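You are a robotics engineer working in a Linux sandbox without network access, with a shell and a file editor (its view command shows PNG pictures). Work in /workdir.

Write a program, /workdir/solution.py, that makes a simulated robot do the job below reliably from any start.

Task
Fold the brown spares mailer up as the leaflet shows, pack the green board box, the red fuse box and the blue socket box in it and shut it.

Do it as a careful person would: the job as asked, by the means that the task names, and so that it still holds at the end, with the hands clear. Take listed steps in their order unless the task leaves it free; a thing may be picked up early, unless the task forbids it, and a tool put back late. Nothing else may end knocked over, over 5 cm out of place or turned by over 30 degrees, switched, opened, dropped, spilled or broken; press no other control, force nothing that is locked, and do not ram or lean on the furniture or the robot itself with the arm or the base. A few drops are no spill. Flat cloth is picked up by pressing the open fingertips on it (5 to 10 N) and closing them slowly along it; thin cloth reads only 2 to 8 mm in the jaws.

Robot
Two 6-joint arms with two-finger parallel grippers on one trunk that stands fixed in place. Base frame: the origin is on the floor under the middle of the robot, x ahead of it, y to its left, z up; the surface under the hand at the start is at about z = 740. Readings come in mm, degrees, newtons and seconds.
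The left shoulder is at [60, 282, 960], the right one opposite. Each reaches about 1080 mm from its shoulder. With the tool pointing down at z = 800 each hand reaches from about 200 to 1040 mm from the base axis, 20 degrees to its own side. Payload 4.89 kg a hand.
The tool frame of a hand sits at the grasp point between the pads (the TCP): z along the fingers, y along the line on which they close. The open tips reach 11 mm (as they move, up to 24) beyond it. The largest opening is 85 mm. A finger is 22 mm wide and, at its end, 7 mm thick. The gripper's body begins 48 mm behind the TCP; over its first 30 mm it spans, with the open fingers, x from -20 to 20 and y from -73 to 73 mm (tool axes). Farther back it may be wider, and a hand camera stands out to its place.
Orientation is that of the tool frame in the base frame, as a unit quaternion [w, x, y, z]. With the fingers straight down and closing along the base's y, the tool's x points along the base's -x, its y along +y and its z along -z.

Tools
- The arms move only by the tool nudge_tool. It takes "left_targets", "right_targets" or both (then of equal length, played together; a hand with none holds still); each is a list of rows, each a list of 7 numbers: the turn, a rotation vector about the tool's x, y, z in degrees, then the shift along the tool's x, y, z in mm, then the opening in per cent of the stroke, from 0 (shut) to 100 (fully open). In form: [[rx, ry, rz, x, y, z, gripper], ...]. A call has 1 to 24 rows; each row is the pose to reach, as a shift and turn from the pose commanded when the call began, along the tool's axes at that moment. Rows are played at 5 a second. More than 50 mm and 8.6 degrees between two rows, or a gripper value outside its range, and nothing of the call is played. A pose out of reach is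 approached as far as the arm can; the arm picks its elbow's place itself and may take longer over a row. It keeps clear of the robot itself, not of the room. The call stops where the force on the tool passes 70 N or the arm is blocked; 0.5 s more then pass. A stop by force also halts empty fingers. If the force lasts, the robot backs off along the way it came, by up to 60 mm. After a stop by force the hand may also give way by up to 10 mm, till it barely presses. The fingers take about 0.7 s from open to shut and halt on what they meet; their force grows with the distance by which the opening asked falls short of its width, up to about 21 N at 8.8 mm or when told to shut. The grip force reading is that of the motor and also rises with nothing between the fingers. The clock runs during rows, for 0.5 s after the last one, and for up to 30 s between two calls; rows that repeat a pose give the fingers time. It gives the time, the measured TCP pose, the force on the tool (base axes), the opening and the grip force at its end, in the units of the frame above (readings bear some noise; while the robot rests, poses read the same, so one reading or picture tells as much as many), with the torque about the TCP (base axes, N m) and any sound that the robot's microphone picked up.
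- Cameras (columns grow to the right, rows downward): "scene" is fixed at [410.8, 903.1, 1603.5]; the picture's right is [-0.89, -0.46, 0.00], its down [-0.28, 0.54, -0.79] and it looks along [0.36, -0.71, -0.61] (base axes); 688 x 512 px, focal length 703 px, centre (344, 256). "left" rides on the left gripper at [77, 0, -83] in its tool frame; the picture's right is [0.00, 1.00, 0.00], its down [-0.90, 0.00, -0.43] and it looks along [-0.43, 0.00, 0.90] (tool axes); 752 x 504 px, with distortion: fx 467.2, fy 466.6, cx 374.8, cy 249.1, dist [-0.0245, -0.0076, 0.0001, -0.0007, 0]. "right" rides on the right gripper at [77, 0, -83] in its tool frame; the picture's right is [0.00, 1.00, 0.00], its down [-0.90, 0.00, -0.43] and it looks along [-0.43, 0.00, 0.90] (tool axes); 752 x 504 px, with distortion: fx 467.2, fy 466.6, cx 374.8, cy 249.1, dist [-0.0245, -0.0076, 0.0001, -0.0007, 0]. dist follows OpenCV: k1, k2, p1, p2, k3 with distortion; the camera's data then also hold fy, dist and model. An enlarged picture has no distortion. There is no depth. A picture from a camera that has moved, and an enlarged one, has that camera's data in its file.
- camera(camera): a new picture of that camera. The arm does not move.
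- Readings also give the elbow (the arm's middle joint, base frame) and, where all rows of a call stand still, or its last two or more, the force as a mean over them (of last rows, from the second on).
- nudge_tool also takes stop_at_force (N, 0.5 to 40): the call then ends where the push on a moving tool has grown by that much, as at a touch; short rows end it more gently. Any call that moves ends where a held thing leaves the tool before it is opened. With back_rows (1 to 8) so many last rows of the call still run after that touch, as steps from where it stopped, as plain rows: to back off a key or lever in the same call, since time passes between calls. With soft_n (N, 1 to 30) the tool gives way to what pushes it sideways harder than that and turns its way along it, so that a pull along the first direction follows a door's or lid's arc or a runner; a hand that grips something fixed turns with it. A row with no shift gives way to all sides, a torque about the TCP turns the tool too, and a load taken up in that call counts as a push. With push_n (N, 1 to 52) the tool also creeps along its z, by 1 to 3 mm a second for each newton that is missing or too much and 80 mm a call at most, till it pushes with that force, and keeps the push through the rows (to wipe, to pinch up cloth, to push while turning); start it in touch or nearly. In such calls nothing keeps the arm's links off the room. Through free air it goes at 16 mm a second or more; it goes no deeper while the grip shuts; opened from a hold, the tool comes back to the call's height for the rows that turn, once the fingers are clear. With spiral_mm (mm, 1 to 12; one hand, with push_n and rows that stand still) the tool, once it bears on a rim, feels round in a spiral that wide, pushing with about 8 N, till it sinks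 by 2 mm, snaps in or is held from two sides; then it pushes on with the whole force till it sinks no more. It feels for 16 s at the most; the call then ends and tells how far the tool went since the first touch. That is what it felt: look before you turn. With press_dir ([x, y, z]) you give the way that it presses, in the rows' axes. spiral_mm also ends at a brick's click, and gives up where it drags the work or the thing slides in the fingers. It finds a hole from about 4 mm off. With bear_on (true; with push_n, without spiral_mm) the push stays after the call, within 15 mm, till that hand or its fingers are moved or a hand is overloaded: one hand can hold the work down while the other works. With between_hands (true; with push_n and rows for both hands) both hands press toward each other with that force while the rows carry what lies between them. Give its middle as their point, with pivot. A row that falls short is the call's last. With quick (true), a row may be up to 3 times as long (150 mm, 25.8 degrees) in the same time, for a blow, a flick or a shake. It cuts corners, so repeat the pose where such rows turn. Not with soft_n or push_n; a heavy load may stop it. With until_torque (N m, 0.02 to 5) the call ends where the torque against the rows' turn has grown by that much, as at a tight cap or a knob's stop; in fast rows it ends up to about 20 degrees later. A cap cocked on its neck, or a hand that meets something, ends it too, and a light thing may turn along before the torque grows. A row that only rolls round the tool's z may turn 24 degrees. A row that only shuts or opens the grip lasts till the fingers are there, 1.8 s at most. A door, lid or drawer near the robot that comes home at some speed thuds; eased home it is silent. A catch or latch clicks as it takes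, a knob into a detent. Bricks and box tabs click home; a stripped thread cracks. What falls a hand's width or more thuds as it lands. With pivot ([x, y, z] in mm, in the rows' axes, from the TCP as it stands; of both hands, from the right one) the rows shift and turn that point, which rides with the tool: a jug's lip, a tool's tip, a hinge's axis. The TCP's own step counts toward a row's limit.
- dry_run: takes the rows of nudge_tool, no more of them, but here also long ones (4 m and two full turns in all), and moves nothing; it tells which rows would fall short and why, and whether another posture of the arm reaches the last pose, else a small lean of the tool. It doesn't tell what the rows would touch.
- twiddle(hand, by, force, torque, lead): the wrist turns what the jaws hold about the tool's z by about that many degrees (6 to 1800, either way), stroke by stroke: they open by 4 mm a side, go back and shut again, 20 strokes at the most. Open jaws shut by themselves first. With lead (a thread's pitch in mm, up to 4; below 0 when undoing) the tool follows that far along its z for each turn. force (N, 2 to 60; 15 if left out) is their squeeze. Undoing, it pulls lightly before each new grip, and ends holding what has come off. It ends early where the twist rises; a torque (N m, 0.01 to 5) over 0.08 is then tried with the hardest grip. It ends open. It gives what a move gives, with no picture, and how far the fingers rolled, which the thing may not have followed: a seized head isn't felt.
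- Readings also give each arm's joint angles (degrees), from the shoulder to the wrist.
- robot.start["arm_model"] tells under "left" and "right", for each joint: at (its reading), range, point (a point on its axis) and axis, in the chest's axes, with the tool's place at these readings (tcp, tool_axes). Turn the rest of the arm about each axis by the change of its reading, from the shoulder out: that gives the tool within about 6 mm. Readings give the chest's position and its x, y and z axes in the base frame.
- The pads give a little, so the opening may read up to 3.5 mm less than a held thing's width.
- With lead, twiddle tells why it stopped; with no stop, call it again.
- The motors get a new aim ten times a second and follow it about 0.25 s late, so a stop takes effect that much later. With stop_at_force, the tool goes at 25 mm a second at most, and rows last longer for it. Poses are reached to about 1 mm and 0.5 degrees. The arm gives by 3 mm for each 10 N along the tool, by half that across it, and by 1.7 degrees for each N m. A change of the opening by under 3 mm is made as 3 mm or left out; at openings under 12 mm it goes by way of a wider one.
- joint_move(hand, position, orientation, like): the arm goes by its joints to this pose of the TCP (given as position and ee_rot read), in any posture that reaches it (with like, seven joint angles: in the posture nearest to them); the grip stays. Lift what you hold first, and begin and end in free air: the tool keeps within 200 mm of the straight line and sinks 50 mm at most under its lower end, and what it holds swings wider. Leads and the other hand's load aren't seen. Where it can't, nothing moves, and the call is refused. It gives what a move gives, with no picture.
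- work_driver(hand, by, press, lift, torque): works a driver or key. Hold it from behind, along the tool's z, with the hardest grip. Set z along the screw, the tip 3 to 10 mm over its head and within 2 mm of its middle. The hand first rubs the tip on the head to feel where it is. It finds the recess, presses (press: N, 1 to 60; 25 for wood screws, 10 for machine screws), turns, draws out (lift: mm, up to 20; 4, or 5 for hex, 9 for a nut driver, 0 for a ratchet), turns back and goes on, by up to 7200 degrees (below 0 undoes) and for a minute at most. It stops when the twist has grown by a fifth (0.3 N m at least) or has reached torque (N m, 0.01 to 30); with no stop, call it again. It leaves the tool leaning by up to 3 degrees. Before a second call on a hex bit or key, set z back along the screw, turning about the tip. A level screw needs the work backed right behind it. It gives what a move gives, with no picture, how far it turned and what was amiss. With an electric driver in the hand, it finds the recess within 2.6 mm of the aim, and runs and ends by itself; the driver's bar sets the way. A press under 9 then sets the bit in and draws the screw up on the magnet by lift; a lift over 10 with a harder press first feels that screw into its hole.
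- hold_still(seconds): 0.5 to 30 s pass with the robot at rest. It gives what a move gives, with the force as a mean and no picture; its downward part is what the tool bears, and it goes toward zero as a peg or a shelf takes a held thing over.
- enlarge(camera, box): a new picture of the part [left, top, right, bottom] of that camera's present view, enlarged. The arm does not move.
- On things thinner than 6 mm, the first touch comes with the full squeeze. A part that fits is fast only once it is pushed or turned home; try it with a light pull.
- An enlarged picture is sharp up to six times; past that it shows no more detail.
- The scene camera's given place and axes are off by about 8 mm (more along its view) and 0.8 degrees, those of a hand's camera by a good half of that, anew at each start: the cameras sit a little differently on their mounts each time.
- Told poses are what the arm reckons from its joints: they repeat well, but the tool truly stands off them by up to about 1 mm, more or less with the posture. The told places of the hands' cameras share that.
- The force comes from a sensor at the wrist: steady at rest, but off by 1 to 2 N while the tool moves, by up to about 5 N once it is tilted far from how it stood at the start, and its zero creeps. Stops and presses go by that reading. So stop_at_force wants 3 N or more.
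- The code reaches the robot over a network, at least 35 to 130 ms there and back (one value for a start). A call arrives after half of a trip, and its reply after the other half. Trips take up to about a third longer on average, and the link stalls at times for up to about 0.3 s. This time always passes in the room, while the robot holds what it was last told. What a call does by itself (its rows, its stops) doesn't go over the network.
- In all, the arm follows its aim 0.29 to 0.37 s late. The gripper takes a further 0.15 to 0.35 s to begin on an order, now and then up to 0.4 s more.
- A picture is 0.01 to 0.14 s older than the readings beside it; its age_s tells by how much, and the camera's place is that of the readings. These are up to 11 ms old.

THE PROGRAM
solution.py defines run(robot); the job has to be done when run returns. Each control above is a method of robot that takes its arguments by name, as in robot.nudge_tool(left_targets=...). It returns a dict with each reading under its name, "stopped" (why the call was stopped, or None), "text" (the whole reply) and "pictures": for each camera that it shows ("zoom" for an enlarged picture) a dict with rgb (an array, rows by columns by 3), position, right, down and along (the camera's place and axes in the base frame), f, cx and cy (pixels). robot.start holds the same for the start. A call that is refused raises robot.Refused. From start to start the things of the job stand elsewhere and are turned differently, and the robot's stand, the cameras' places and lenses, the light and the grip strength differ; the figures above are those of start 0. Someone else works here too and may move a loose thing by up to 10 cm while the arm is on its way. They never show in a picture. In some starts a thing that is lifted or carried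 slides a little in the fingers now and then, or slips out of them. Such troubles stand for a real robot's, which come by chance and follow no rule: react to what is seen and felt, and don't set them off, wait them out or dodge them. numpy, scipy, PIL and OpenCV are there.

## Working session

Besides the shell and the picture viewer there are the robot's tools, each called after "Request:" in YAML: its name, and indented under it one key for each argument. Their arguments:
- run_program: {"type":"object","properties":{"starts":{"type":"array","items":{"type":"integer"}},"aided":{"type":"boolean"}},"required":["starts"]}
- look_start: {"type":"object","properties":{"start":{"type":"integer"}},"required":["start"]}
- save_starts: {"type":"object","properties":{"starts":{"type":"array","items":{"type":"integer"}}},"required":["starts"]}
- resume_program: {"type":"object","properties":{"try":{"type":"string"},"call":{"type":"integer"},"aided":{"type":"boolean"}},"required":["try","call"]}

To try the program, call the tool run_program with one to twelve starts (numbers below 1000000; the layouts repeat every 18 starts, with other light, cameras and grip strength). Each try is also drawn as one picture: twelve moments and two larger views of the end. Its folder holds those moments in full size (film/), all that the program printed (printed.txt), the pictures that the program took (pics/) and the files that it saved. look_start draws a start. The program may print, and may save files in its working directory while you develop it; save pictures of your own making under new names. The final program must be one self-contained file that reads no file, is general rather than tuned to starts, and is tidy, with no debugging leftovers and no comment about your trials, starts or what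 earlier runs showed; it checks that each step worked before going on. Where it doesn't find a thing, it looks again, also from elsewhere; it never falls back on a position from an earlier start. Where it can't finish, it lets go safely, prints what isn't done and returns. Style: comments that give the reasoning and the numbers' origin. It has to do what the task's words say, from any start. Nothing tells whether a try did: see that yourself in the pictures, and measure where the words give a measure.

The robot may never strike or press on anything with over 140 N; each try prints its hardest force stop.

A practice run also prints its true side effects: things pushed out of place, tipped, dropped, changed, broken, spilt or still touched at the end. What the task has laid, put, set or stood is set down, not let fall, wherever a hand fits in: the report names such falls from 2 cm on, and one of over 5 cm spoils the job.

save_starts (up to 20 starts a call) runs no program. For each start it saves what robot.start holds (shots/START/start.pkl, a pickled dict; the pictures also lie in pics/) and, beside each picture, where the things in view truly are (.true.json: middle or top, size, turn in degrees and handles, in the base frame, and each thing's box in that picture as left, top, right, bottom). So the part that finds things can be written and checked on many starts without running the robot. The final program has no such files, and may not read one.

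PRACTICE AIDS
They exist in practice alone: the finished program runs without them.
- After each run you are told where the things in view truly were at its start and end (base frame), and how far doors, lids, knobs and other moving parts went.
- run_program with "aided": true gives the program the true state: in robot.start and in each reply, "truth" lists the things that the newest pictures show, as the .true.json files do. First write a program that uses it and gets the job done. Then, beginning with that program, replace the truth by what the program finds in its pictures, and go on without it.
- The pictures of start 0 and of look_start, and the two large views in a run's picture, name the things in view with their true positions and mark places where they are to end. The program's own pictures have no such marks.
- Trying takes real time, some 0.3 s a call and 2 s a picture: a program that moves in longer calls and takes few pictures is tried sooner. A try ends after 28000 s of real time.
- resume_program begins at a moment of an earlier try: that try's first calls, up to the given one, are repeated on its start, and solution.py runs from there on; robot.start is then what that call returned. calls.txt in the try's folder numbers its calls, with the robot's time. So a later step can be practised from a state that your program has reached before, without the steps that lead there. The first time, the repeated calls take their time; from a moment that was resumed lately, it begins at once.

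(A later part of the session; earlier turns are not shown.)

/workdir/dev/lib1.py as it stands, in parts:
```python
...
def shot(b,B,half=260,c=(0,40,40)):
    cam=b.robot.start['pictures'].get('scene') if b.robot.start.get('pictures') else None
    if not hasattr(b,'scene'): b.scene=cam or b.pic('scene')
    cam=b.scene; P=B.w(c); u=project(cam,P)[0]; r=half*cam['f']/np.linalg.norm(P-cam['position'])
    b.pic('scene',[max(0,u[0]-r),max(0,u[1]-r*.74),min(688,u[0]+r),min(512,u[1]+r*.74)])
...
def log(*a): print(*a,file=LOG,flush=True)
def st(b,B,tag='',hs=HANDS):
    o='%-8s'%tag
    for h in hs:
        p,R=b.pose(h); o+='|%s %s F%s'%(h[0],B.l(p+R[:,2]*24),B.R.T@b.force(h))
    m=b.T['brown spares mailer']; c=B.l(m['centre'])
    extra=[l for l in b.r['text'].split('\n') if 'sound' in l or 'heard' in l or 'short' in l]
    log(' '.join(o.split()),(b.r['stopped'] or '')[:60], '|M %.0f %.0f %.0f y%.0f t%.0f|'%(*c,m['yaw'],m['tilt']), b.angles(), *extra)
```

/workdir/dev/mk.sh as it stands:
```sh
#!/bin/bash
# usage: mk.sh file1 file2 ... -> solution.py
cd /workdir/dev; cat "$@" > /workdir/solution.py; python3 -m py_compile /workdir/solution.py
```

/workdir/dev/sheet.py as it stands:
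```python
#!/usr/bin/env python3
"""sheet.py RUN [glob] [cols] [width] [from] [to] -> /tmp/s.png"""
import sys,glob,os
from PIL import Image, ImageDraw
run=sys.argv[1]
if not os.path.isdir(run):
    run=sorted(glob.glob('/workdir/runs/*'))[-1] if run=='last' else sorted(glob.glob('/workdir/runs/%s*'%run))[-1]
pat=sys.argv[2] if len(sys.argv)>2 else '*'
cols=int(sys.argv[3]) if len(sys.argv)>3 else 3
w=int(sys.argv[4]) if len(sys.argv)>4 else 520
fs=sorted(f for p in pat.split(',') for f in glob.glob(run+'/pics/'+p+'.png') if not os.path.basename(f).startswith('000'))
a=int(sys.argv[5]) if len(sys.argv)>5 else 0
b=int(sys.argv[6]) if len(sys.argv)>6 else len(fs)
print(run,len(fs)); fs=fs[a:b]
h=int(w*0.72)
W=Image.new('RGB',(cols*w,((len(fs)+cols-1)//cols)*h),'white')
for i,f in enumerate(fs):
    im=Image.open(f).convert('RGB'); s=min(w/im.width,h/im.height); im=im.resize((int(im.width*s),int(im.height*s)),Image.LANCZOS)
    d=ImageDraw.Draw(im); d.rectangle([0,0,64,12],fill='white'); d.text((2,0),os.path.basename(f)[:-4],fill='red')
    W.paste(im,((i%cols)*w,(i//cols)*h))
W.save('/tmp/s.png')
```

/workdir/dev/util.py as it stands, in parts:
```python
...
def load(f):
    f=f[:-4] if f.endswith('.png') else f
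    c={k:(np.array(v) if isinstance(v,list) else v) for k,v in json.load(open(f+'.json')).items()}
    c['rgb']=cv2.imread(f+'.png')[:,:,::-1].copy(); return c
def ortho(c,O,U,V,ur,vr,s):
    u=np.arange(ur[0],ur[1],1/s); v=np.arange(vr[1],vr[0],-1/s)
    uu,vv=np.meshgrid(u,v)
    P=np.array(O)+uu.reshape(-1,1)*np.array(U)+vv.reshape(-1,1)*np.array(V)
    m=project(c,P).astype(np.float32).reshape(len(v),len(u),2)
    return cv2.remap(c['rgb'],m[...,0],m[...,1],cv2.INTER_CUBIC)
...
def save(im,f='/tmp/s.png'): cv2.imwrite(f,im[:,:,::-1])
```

View /tmp/s.png

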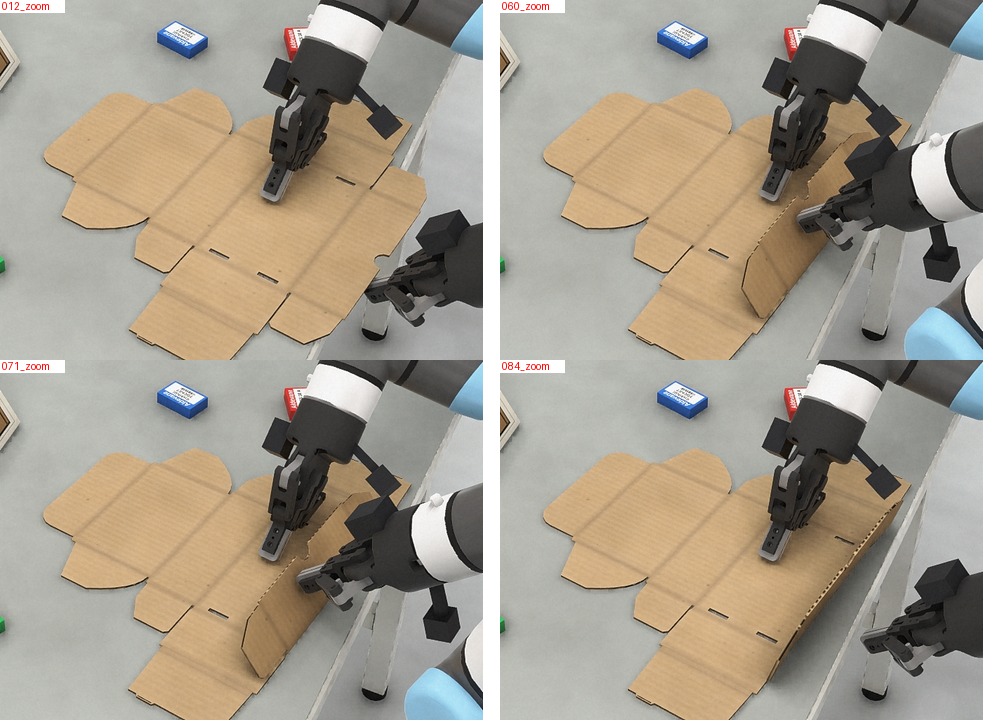

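```bash
cd /workdir
python3 - <<'EOF'
from PIL import Image
W=Image.new('RGB',(376*4,252*4))
for i,s in enumerate([1,2,5,6,7,9,13,17]):
    for j,c in enumerate(['right','left']):
        W.paste(Image.open(f'/workdir/shots/{s}/pics/000_{c}.png').resize((376,252)),(((2*i+j)%4)*376,((2*i+j)//4)*252))
W.save('/tmp/s.png')
import pickle
for s in range(18):
    d=pickle.load(open(f'/workdir/shots/{s}/start.pkl','rb')); print(s,d['left_position'],d['right_position'],d['left_ee_rot'],d['pictures']['scene']['position'],d['pictures']['left']['f'],d['chest position'])
EOF
```

```text
0 [646.2, 286.7, 992.5] [592.3, -225.0, 983.0] [0.0, 0.0, 1.0, -0.001] [ 410.8  903.1 1603.5] 467.2 [0.0, 0.0, 959.9]
1 [558.9, 210.9, 1052.2] [560.1, -259.1, 1035.3] [0.0, 0.0, 1.0, 0.0] [ 690.1  655.2 1566.8] 467.2 [0.1, -0.1, 960.0]
2 [640.7, 263.1, 1081.6] [563.2, -268.4, 1015.8] [0.0, 0.0, 1.0, 0.0] [ 884.9  645.5 1573.5] 467.2 [-0.0, 0.0, 959.9]
3 [667.3, 260.2, 1076.6] [534.0, -280.8, 1057.7] [0.0, 0.0, 1.0, 0.0] [ 509.1 -429.8 1657. ] 467.2 [-0.0, 0.0, 960.2]
4 [541.4, 145.2, 1056.6] [600.3, -330.0, 1080.1] [0.0, 0.0, 1.0, 0.0] [  580.4 -1083.5  1528.7] 467.2 [-0.1, -0.0, 959.8]
5 [584.8, 244.6, 1024.5] [539.5, -151.8, 1078.0] [0.0, 0.001, 1.0, 0.0] [ 673.6  606.2 1601.9] 467.2 [0.1, -0.0, 959.9]
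6 [554.1, 216.6, 1042.2] [689.8, -316.8, 1046.2] [0.001, 0.001, 1.0, 0.0] [ -18.4 -567.3 2155.8] 467.2 [0.1, 0.1, 960.0]
7 [518.9, 385.8, 1080.2] [553.0, -92.8, 1017.1] [-0.001, 0.001, 1.0, -0.001] [ 674.2  757.8 1520.1] 467.2 [0.0, 0.1, 960.1]
8 [521.8, 205.4, 1017.0] [637.7, -179.6, 1061.0] [0.0, 0.0, 1.0, 0.0] [ 494.3  538.7 1569.8] 467.2 [-0.0, -0.0, 960.0]
9 [572.0, 247.6, 985.1] [691.9, -386.5, 1050.6] [-0.001, 0.002, 1.0, 0.002] [ 617.6  710.3 1415. ] 467.2 [0.1, -0.1, 960.0]
10 [547.5, 119.8, 1065.5] [675.4, -378.8, 1064.3] [0.0, -0.001, 1.0, 0.0] [ 467.1  584.3 1868.3] 467.2 [-0.3, -0.0, 960.0]
11 [685.5, 279.1, 1044.2] [595.2, -313.9, 1056.7] [-0.001, 0.0, 1.0, 0.0] [ 475.8 -693.  1388.2] 467.2 [0.1, -0.0, 960.0]
12 [635.7, 363.4, 1071.8] [556.2, -220.5, 1034.1] [0.0, 0.0, 1.0, 0.0] [ 266.5 1271.9 1902.8] 467.2 [0.1, -0.3, 959.8]
13 [608.9, 332.4, 991.8] [529.4, -184.5, 1044.0] [0.0, 0.0, 1.0, 0.0] [1053.4  838.4 1347.3] 467.2 [-0.1, -0.0, 959.9]
14 [660.8, 373.2, 1069.3] [539.5, -153.4, 1027.3] [0.0, 0.0, 1.0, 0.0] [ 554.1 -405.9 1558. ] 467.2 [0.0, 0.0, 960.0]
15 [667.8, 247.2, 985.3] [696.9, -311.0, 1045.9] [0.001, 0.0, 1.0, 0.0] [ 509.9  783.  1375.2] 467.2 [-0.1, 0.0, 960.1]
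16 [575.4, 221.5, 1022.1] [522.5, -201.3, 983.8] [0.001, 0.0, 1.0, 0.0] [ 396.1  710.3 1884.7] 467.2 [0.2, 0.0, 960.0]
17 [580.3, 329.6, 1059.7] [710.6, -323.2, 984.5] [0.0, 0.0, 1.0, 0.0] [ 572.7 -405.5 1602.9] 467.2 [-0.1, -0.0, 960.0]
```

View /tmp/s.png

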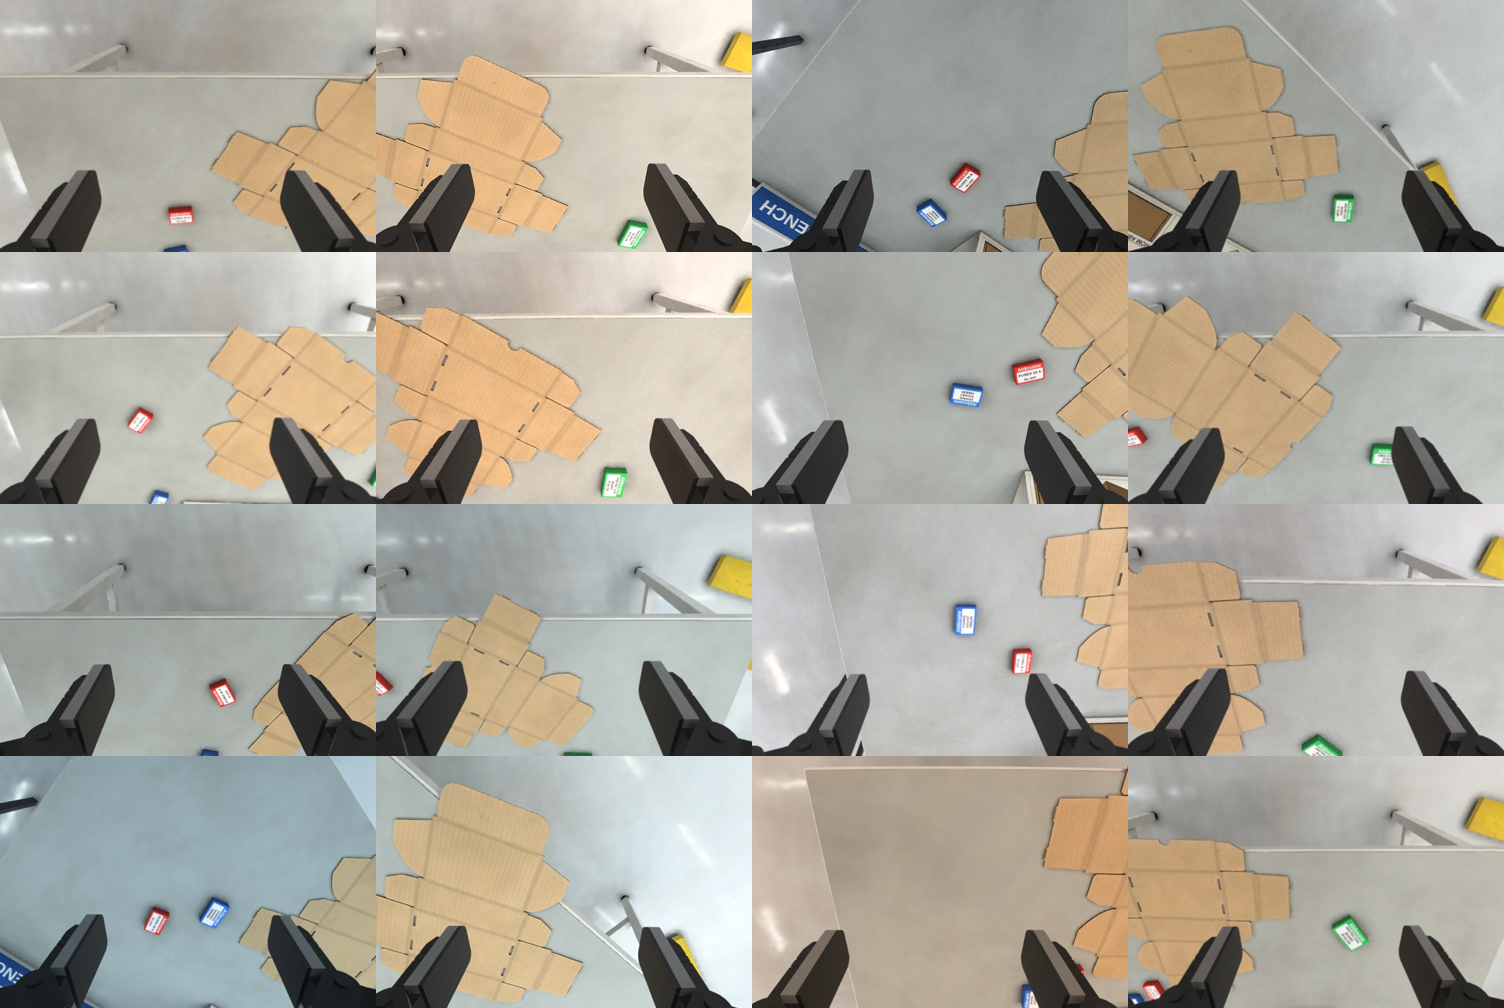

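```bash
cd /workdir; python3 - <<'EOF'
exec(open('/workdir/dev/util.py').read())
ims=[]
ur=(-700,800);vr=(250,1350);s=0.26
for k in range(18):
    c=load(f'/workdir/shots/{k}/pics/000_scene')
    im=ortho(c,[0,0,740],[0,-1,0],[1,0,0],ur,vr,s)
    o=im.copy()
    for x in range(300,1400,100):
        y=int((vr[1]-x)*s); cv2.line(o,(0,y),(im.shape[1],y),(255,0,0) if x==600 else (255,255,0),1)
    for u in range(-600,800,200):
        x=int((u-ur[0])*s); cv2.line(o,(x,0),(x,im.shape[0]),(255,0,0) if u==0 else (255,255,0),1)
    im=cv2.addWeighted(im,.7,o,.3,0); cv2.putText(im,str(k),(5,25),0,.9,(255,0,255),2)
    ims.append(im)
ims+= [np.zeros_like(ims[0])]*2
save(np.vstack([np.hstack(ims[i:i+5]) for i in range(0,20,5)]))
EOF
```

```text
(no output)
```

View /tmp/s.png

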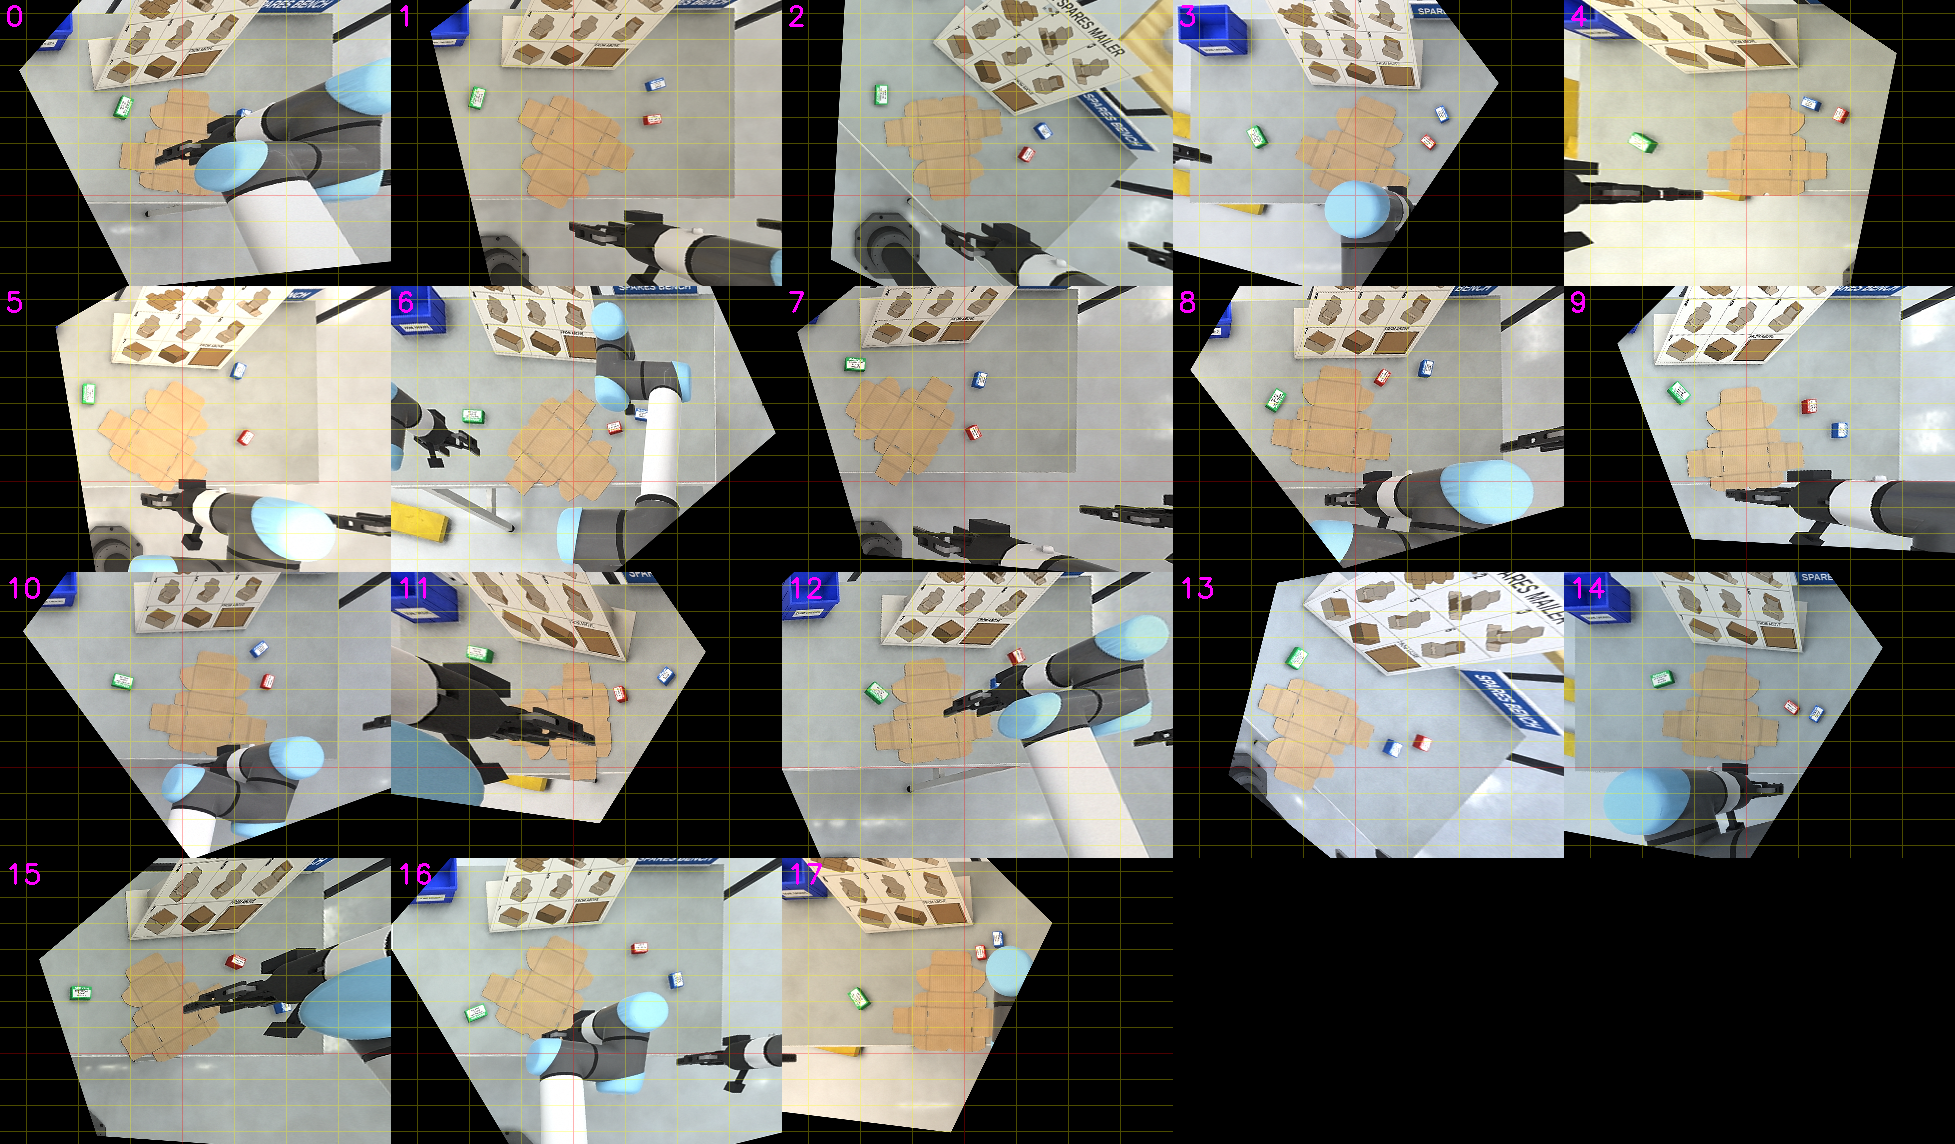

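```bash
cd /workdir; ls; ls dev runs; cat dev/lib0.py dev/lib1.py
```

```text
__pycache__
dev
pics
runs
shots
solution.py
start0
dev:
e1.py
e2.py
lib0.py
lib1.py
mk.sh
sheet.py
util.py

runs:
002_start0
003_start0
004_start0
005_start0
006_start0
007_start0
008_start0
009_start0
010_start0
011_start0
import numpy as np, json, math, cv2
from scipy.spatial.transform import Rotation as Rot
np.set_printoptions(precision=1, suppress=True, linewidth=200)
HANDS=('left','right')
DOWN=np.diag([-1.,1,-1])
def rot(axis,deg):
    a={'x':[1,0,0],'y':[0,1,0],'z':[0,0,1]}[axis] if isinstance(axis,str) else axis
    a=np.array(a,float)
    return Rot.from_rotvec(a/np.linalg.norm(a)*np.radians(deg)).as_matrix()
def quat(R):
    q=Rot.from_matrix(R).as_quat(); return [float(q[3]),float(q[0]),float(q[1]),float(q[2])]
def unit(v):
    v=np.array(v,float); return v/np.linalg.norm(v)
def frame(z,x):
    z=unit(z); x=np.array(x,float); x=unit(x-z*(x@z)); return np.c_[x,np.cross(z,x),z]
class Bot:
    def __init__(s,robot):
        s.robot=robot; s.r=robot.start; s.cmd={}; s.grip={}; s.T={}
        for h in HANDS:
            s.cmd[h]=s.pose(h); s.grip[h]=min(100,max(0,round(s.r[h+'_grip_width']/0.85)))
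            if s.grip[h]<3: s.grip[h]=0
        s.note(s.r)
    def note(s,r):
        t=r.get('truth')
        if t:
            s.live=[x['name'].replace('brown spares mailer ','') for x in t]
            for x in t: s.T[x['name'].replace('brown spares mailer ','')]=x
    def pose(s,h):
        q=s.r[h+'_ee_rot']
        return np.array(s.r[h+'_position'],float), Rot.from_quat([q[1],q[2],q[3],q[0]]).as_matrix()
    def force(s,h): return np.array(s.r[h+'_wrist_force'])
    def sync(s,h): s.cmd[h]=s.pose(h)
    def rows(s,paths,step,turn):
        n=len(next(iter(paths.values())))
        cur={h:(*s.cmd[h],s.grip[h]) for h in paths}; out={h:[] for h in paths}
        for i in range(n):
            k=1; tg={}
            for h in paths:
                w=paths[h][i]; p0,R0,g0=cur[h]
                p=p0 if w[0] is None else np.array(w[0],float); R=R0 if w[1] is None else w[1]
                g=w[2] if len(w)>2 and w[2] is not None else g0
                rv=Rot.from_matrix(R0.T@R).as_rotvec()
                tg[h]=(p,R,g,rv)
                k=max(k,math.ceil(np.linalg.norm(p-p0)/step-1e-6),math.ceil(np.degrees(np.linalg.norm(rv))/turn-1e-6))
            for h in paths:
                p0,R0,g0=cur[h]; p,R,g,rv=tg[h]
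                for j in range(1,k+1):
                    out[h].append((p0+(p-p0)*j/k,R0@Rot.from_rotvec(rv*j/k).as_matrix(),g))
                cur[h]=(p,R,g)
        return out
    def rel(s,h,rows):
        p0,R0=s.cmd[h]
        return [[*map(float,np.degrees(Rot.from_matrix(R0.T@R).as_rotvec())),*map(float,R0.T@(p-p0)),float(g)] for p,R,g in rows]
    def go(s,paths,step=40,turn=8,**kw):
        out=s.rows(paths,step,turn); n=len(next(iter(out.values())))
        for a in range(0,n,24):
            args={h+'_targets':s.rel(h,out[h][a:a+24]) for h in out}
            s.r=s.robot.nudge_tool(**args,**kw); s.note(s.r)
            for h in out:
                p,R,g=out[h][a:a+24][-1]; s.cmd[h]=(p,R); s.grip[h]=g
            if s.r['stopped']:
                for h in out: s.sync(h)
                return s.r['stopped']
        return None
    def dry(s,paths):
        out=s.rows(paths,4000,720)
        return s.robot.dry_run(**{h+'_targets':s.rel(h,out[h]) for h in out})['text']
    def jm(s,h,p,R,**kw):
        s.r=s.robot.joint_move(hand=h,position=[float(x) for x in p],orientation=quat(R),**kw); s.note(s.r)
        s.cmd[h]=(np.array(p,float),R)
    def pic(s,c,box=None):
        r=s.robot.camera(camera=c) if box is None else s.robot.enlarge(camera=c,box=[int(b) for b in box])
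        s.note(r); return r['pictures'][c if box is None else 'zoom']
    def angles(s):
        return ' '.join('%s=%.0f'%(''.join(w[0] for w in n.split()) if ' ' in n else n,t['now']) for n,t in sorted(s.T.items()) if 'now' in t and n in s.live and abs(t['now'])>.6)
def project(cam,P):
    P=np.atleast_2d(P)-cam['position']
    z=P@cam['along']; x=P@cam['right']/z; y=P@cam['down']/z
    if 'dist' in cam:
        k1,k2,p1,p2,k3=cam['dist']; r2=x*x+y*y; d=1+k1*r2+k2*r2**2+k3*r2**3
        x,y=x*d+2*p1*x*y+p2*(r2+2*x*x), y*d+p1*(r2+2*y*y)+2*p2*x*y
    return np.c_[cam['cx']+cam['f']*x,cam['cy']+cam.get('fy',cam['f'])*y]
class Blank:
    def __init__(s,b):
        m=b.T['brown spares mailer']; a=m['yaw']
        s.R=rot('z',a); s.O=np.array([m['centre'][0],m['centre'][1],740.])
    def w(s,p): return s.O+s.R@np.array(p,float)
    def l(s,p): return s.R.T@(np.array(p,float)-s.O)
    def tip(s,p,z,x,g=0,L=24.):
        R=s.R@frame(z,x); return (s.w(p)-R[:,2]*L,R,g)
def sd(a): return math.sin(math.radians(a))
def cd(a): return math.cos(math.radians(a))
def shot(b,B,half=260,c=(0,40,40)):
    cam=b.robot.start['pictures'].get('scene') if b.robot.start.get('pictures') else None
    if not hasattr(b,'scene'): b.scene=cam or b.pic('scene')
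    cam=b.scene; P=B.w(c); u=project(cam,P)[0]; r=half*cam['f']/np.linalg.norm(P-cam['position'])
    b.pic('scene',[max(0,u[0]-r),max(0,u[1]-r*.74),min(688,u[0]+r),min(512,u[1]+r*.74)])
LOG=open('log.txt','w')
def log(*a): print(*a,file=LOG,flush=True)
def st(b,B,tag='',hs=HANDS):
    o='%-8s'%tag
    for h in hs:
        p,R=b.pose(h); o+='|%s %s F%s'%(h[0],B.l(p+R[:,2]*24),B.R.T@b.force(h))
    m=b.T['brown spares mailer']; c=B.l(m['centre'])
    extra=[l for l in b.r['text'].split('\n') if 'sound' in l or 'heard' in l or 'short' in l]
    log(' '.join(o.split()),(b.r['stopped'] or '')[:60], '|M %.0f %.0f %.0f y%.0f t%.0f|'%(*c,m['yaw'],m['tilt']), b.angles(), *extra)
```

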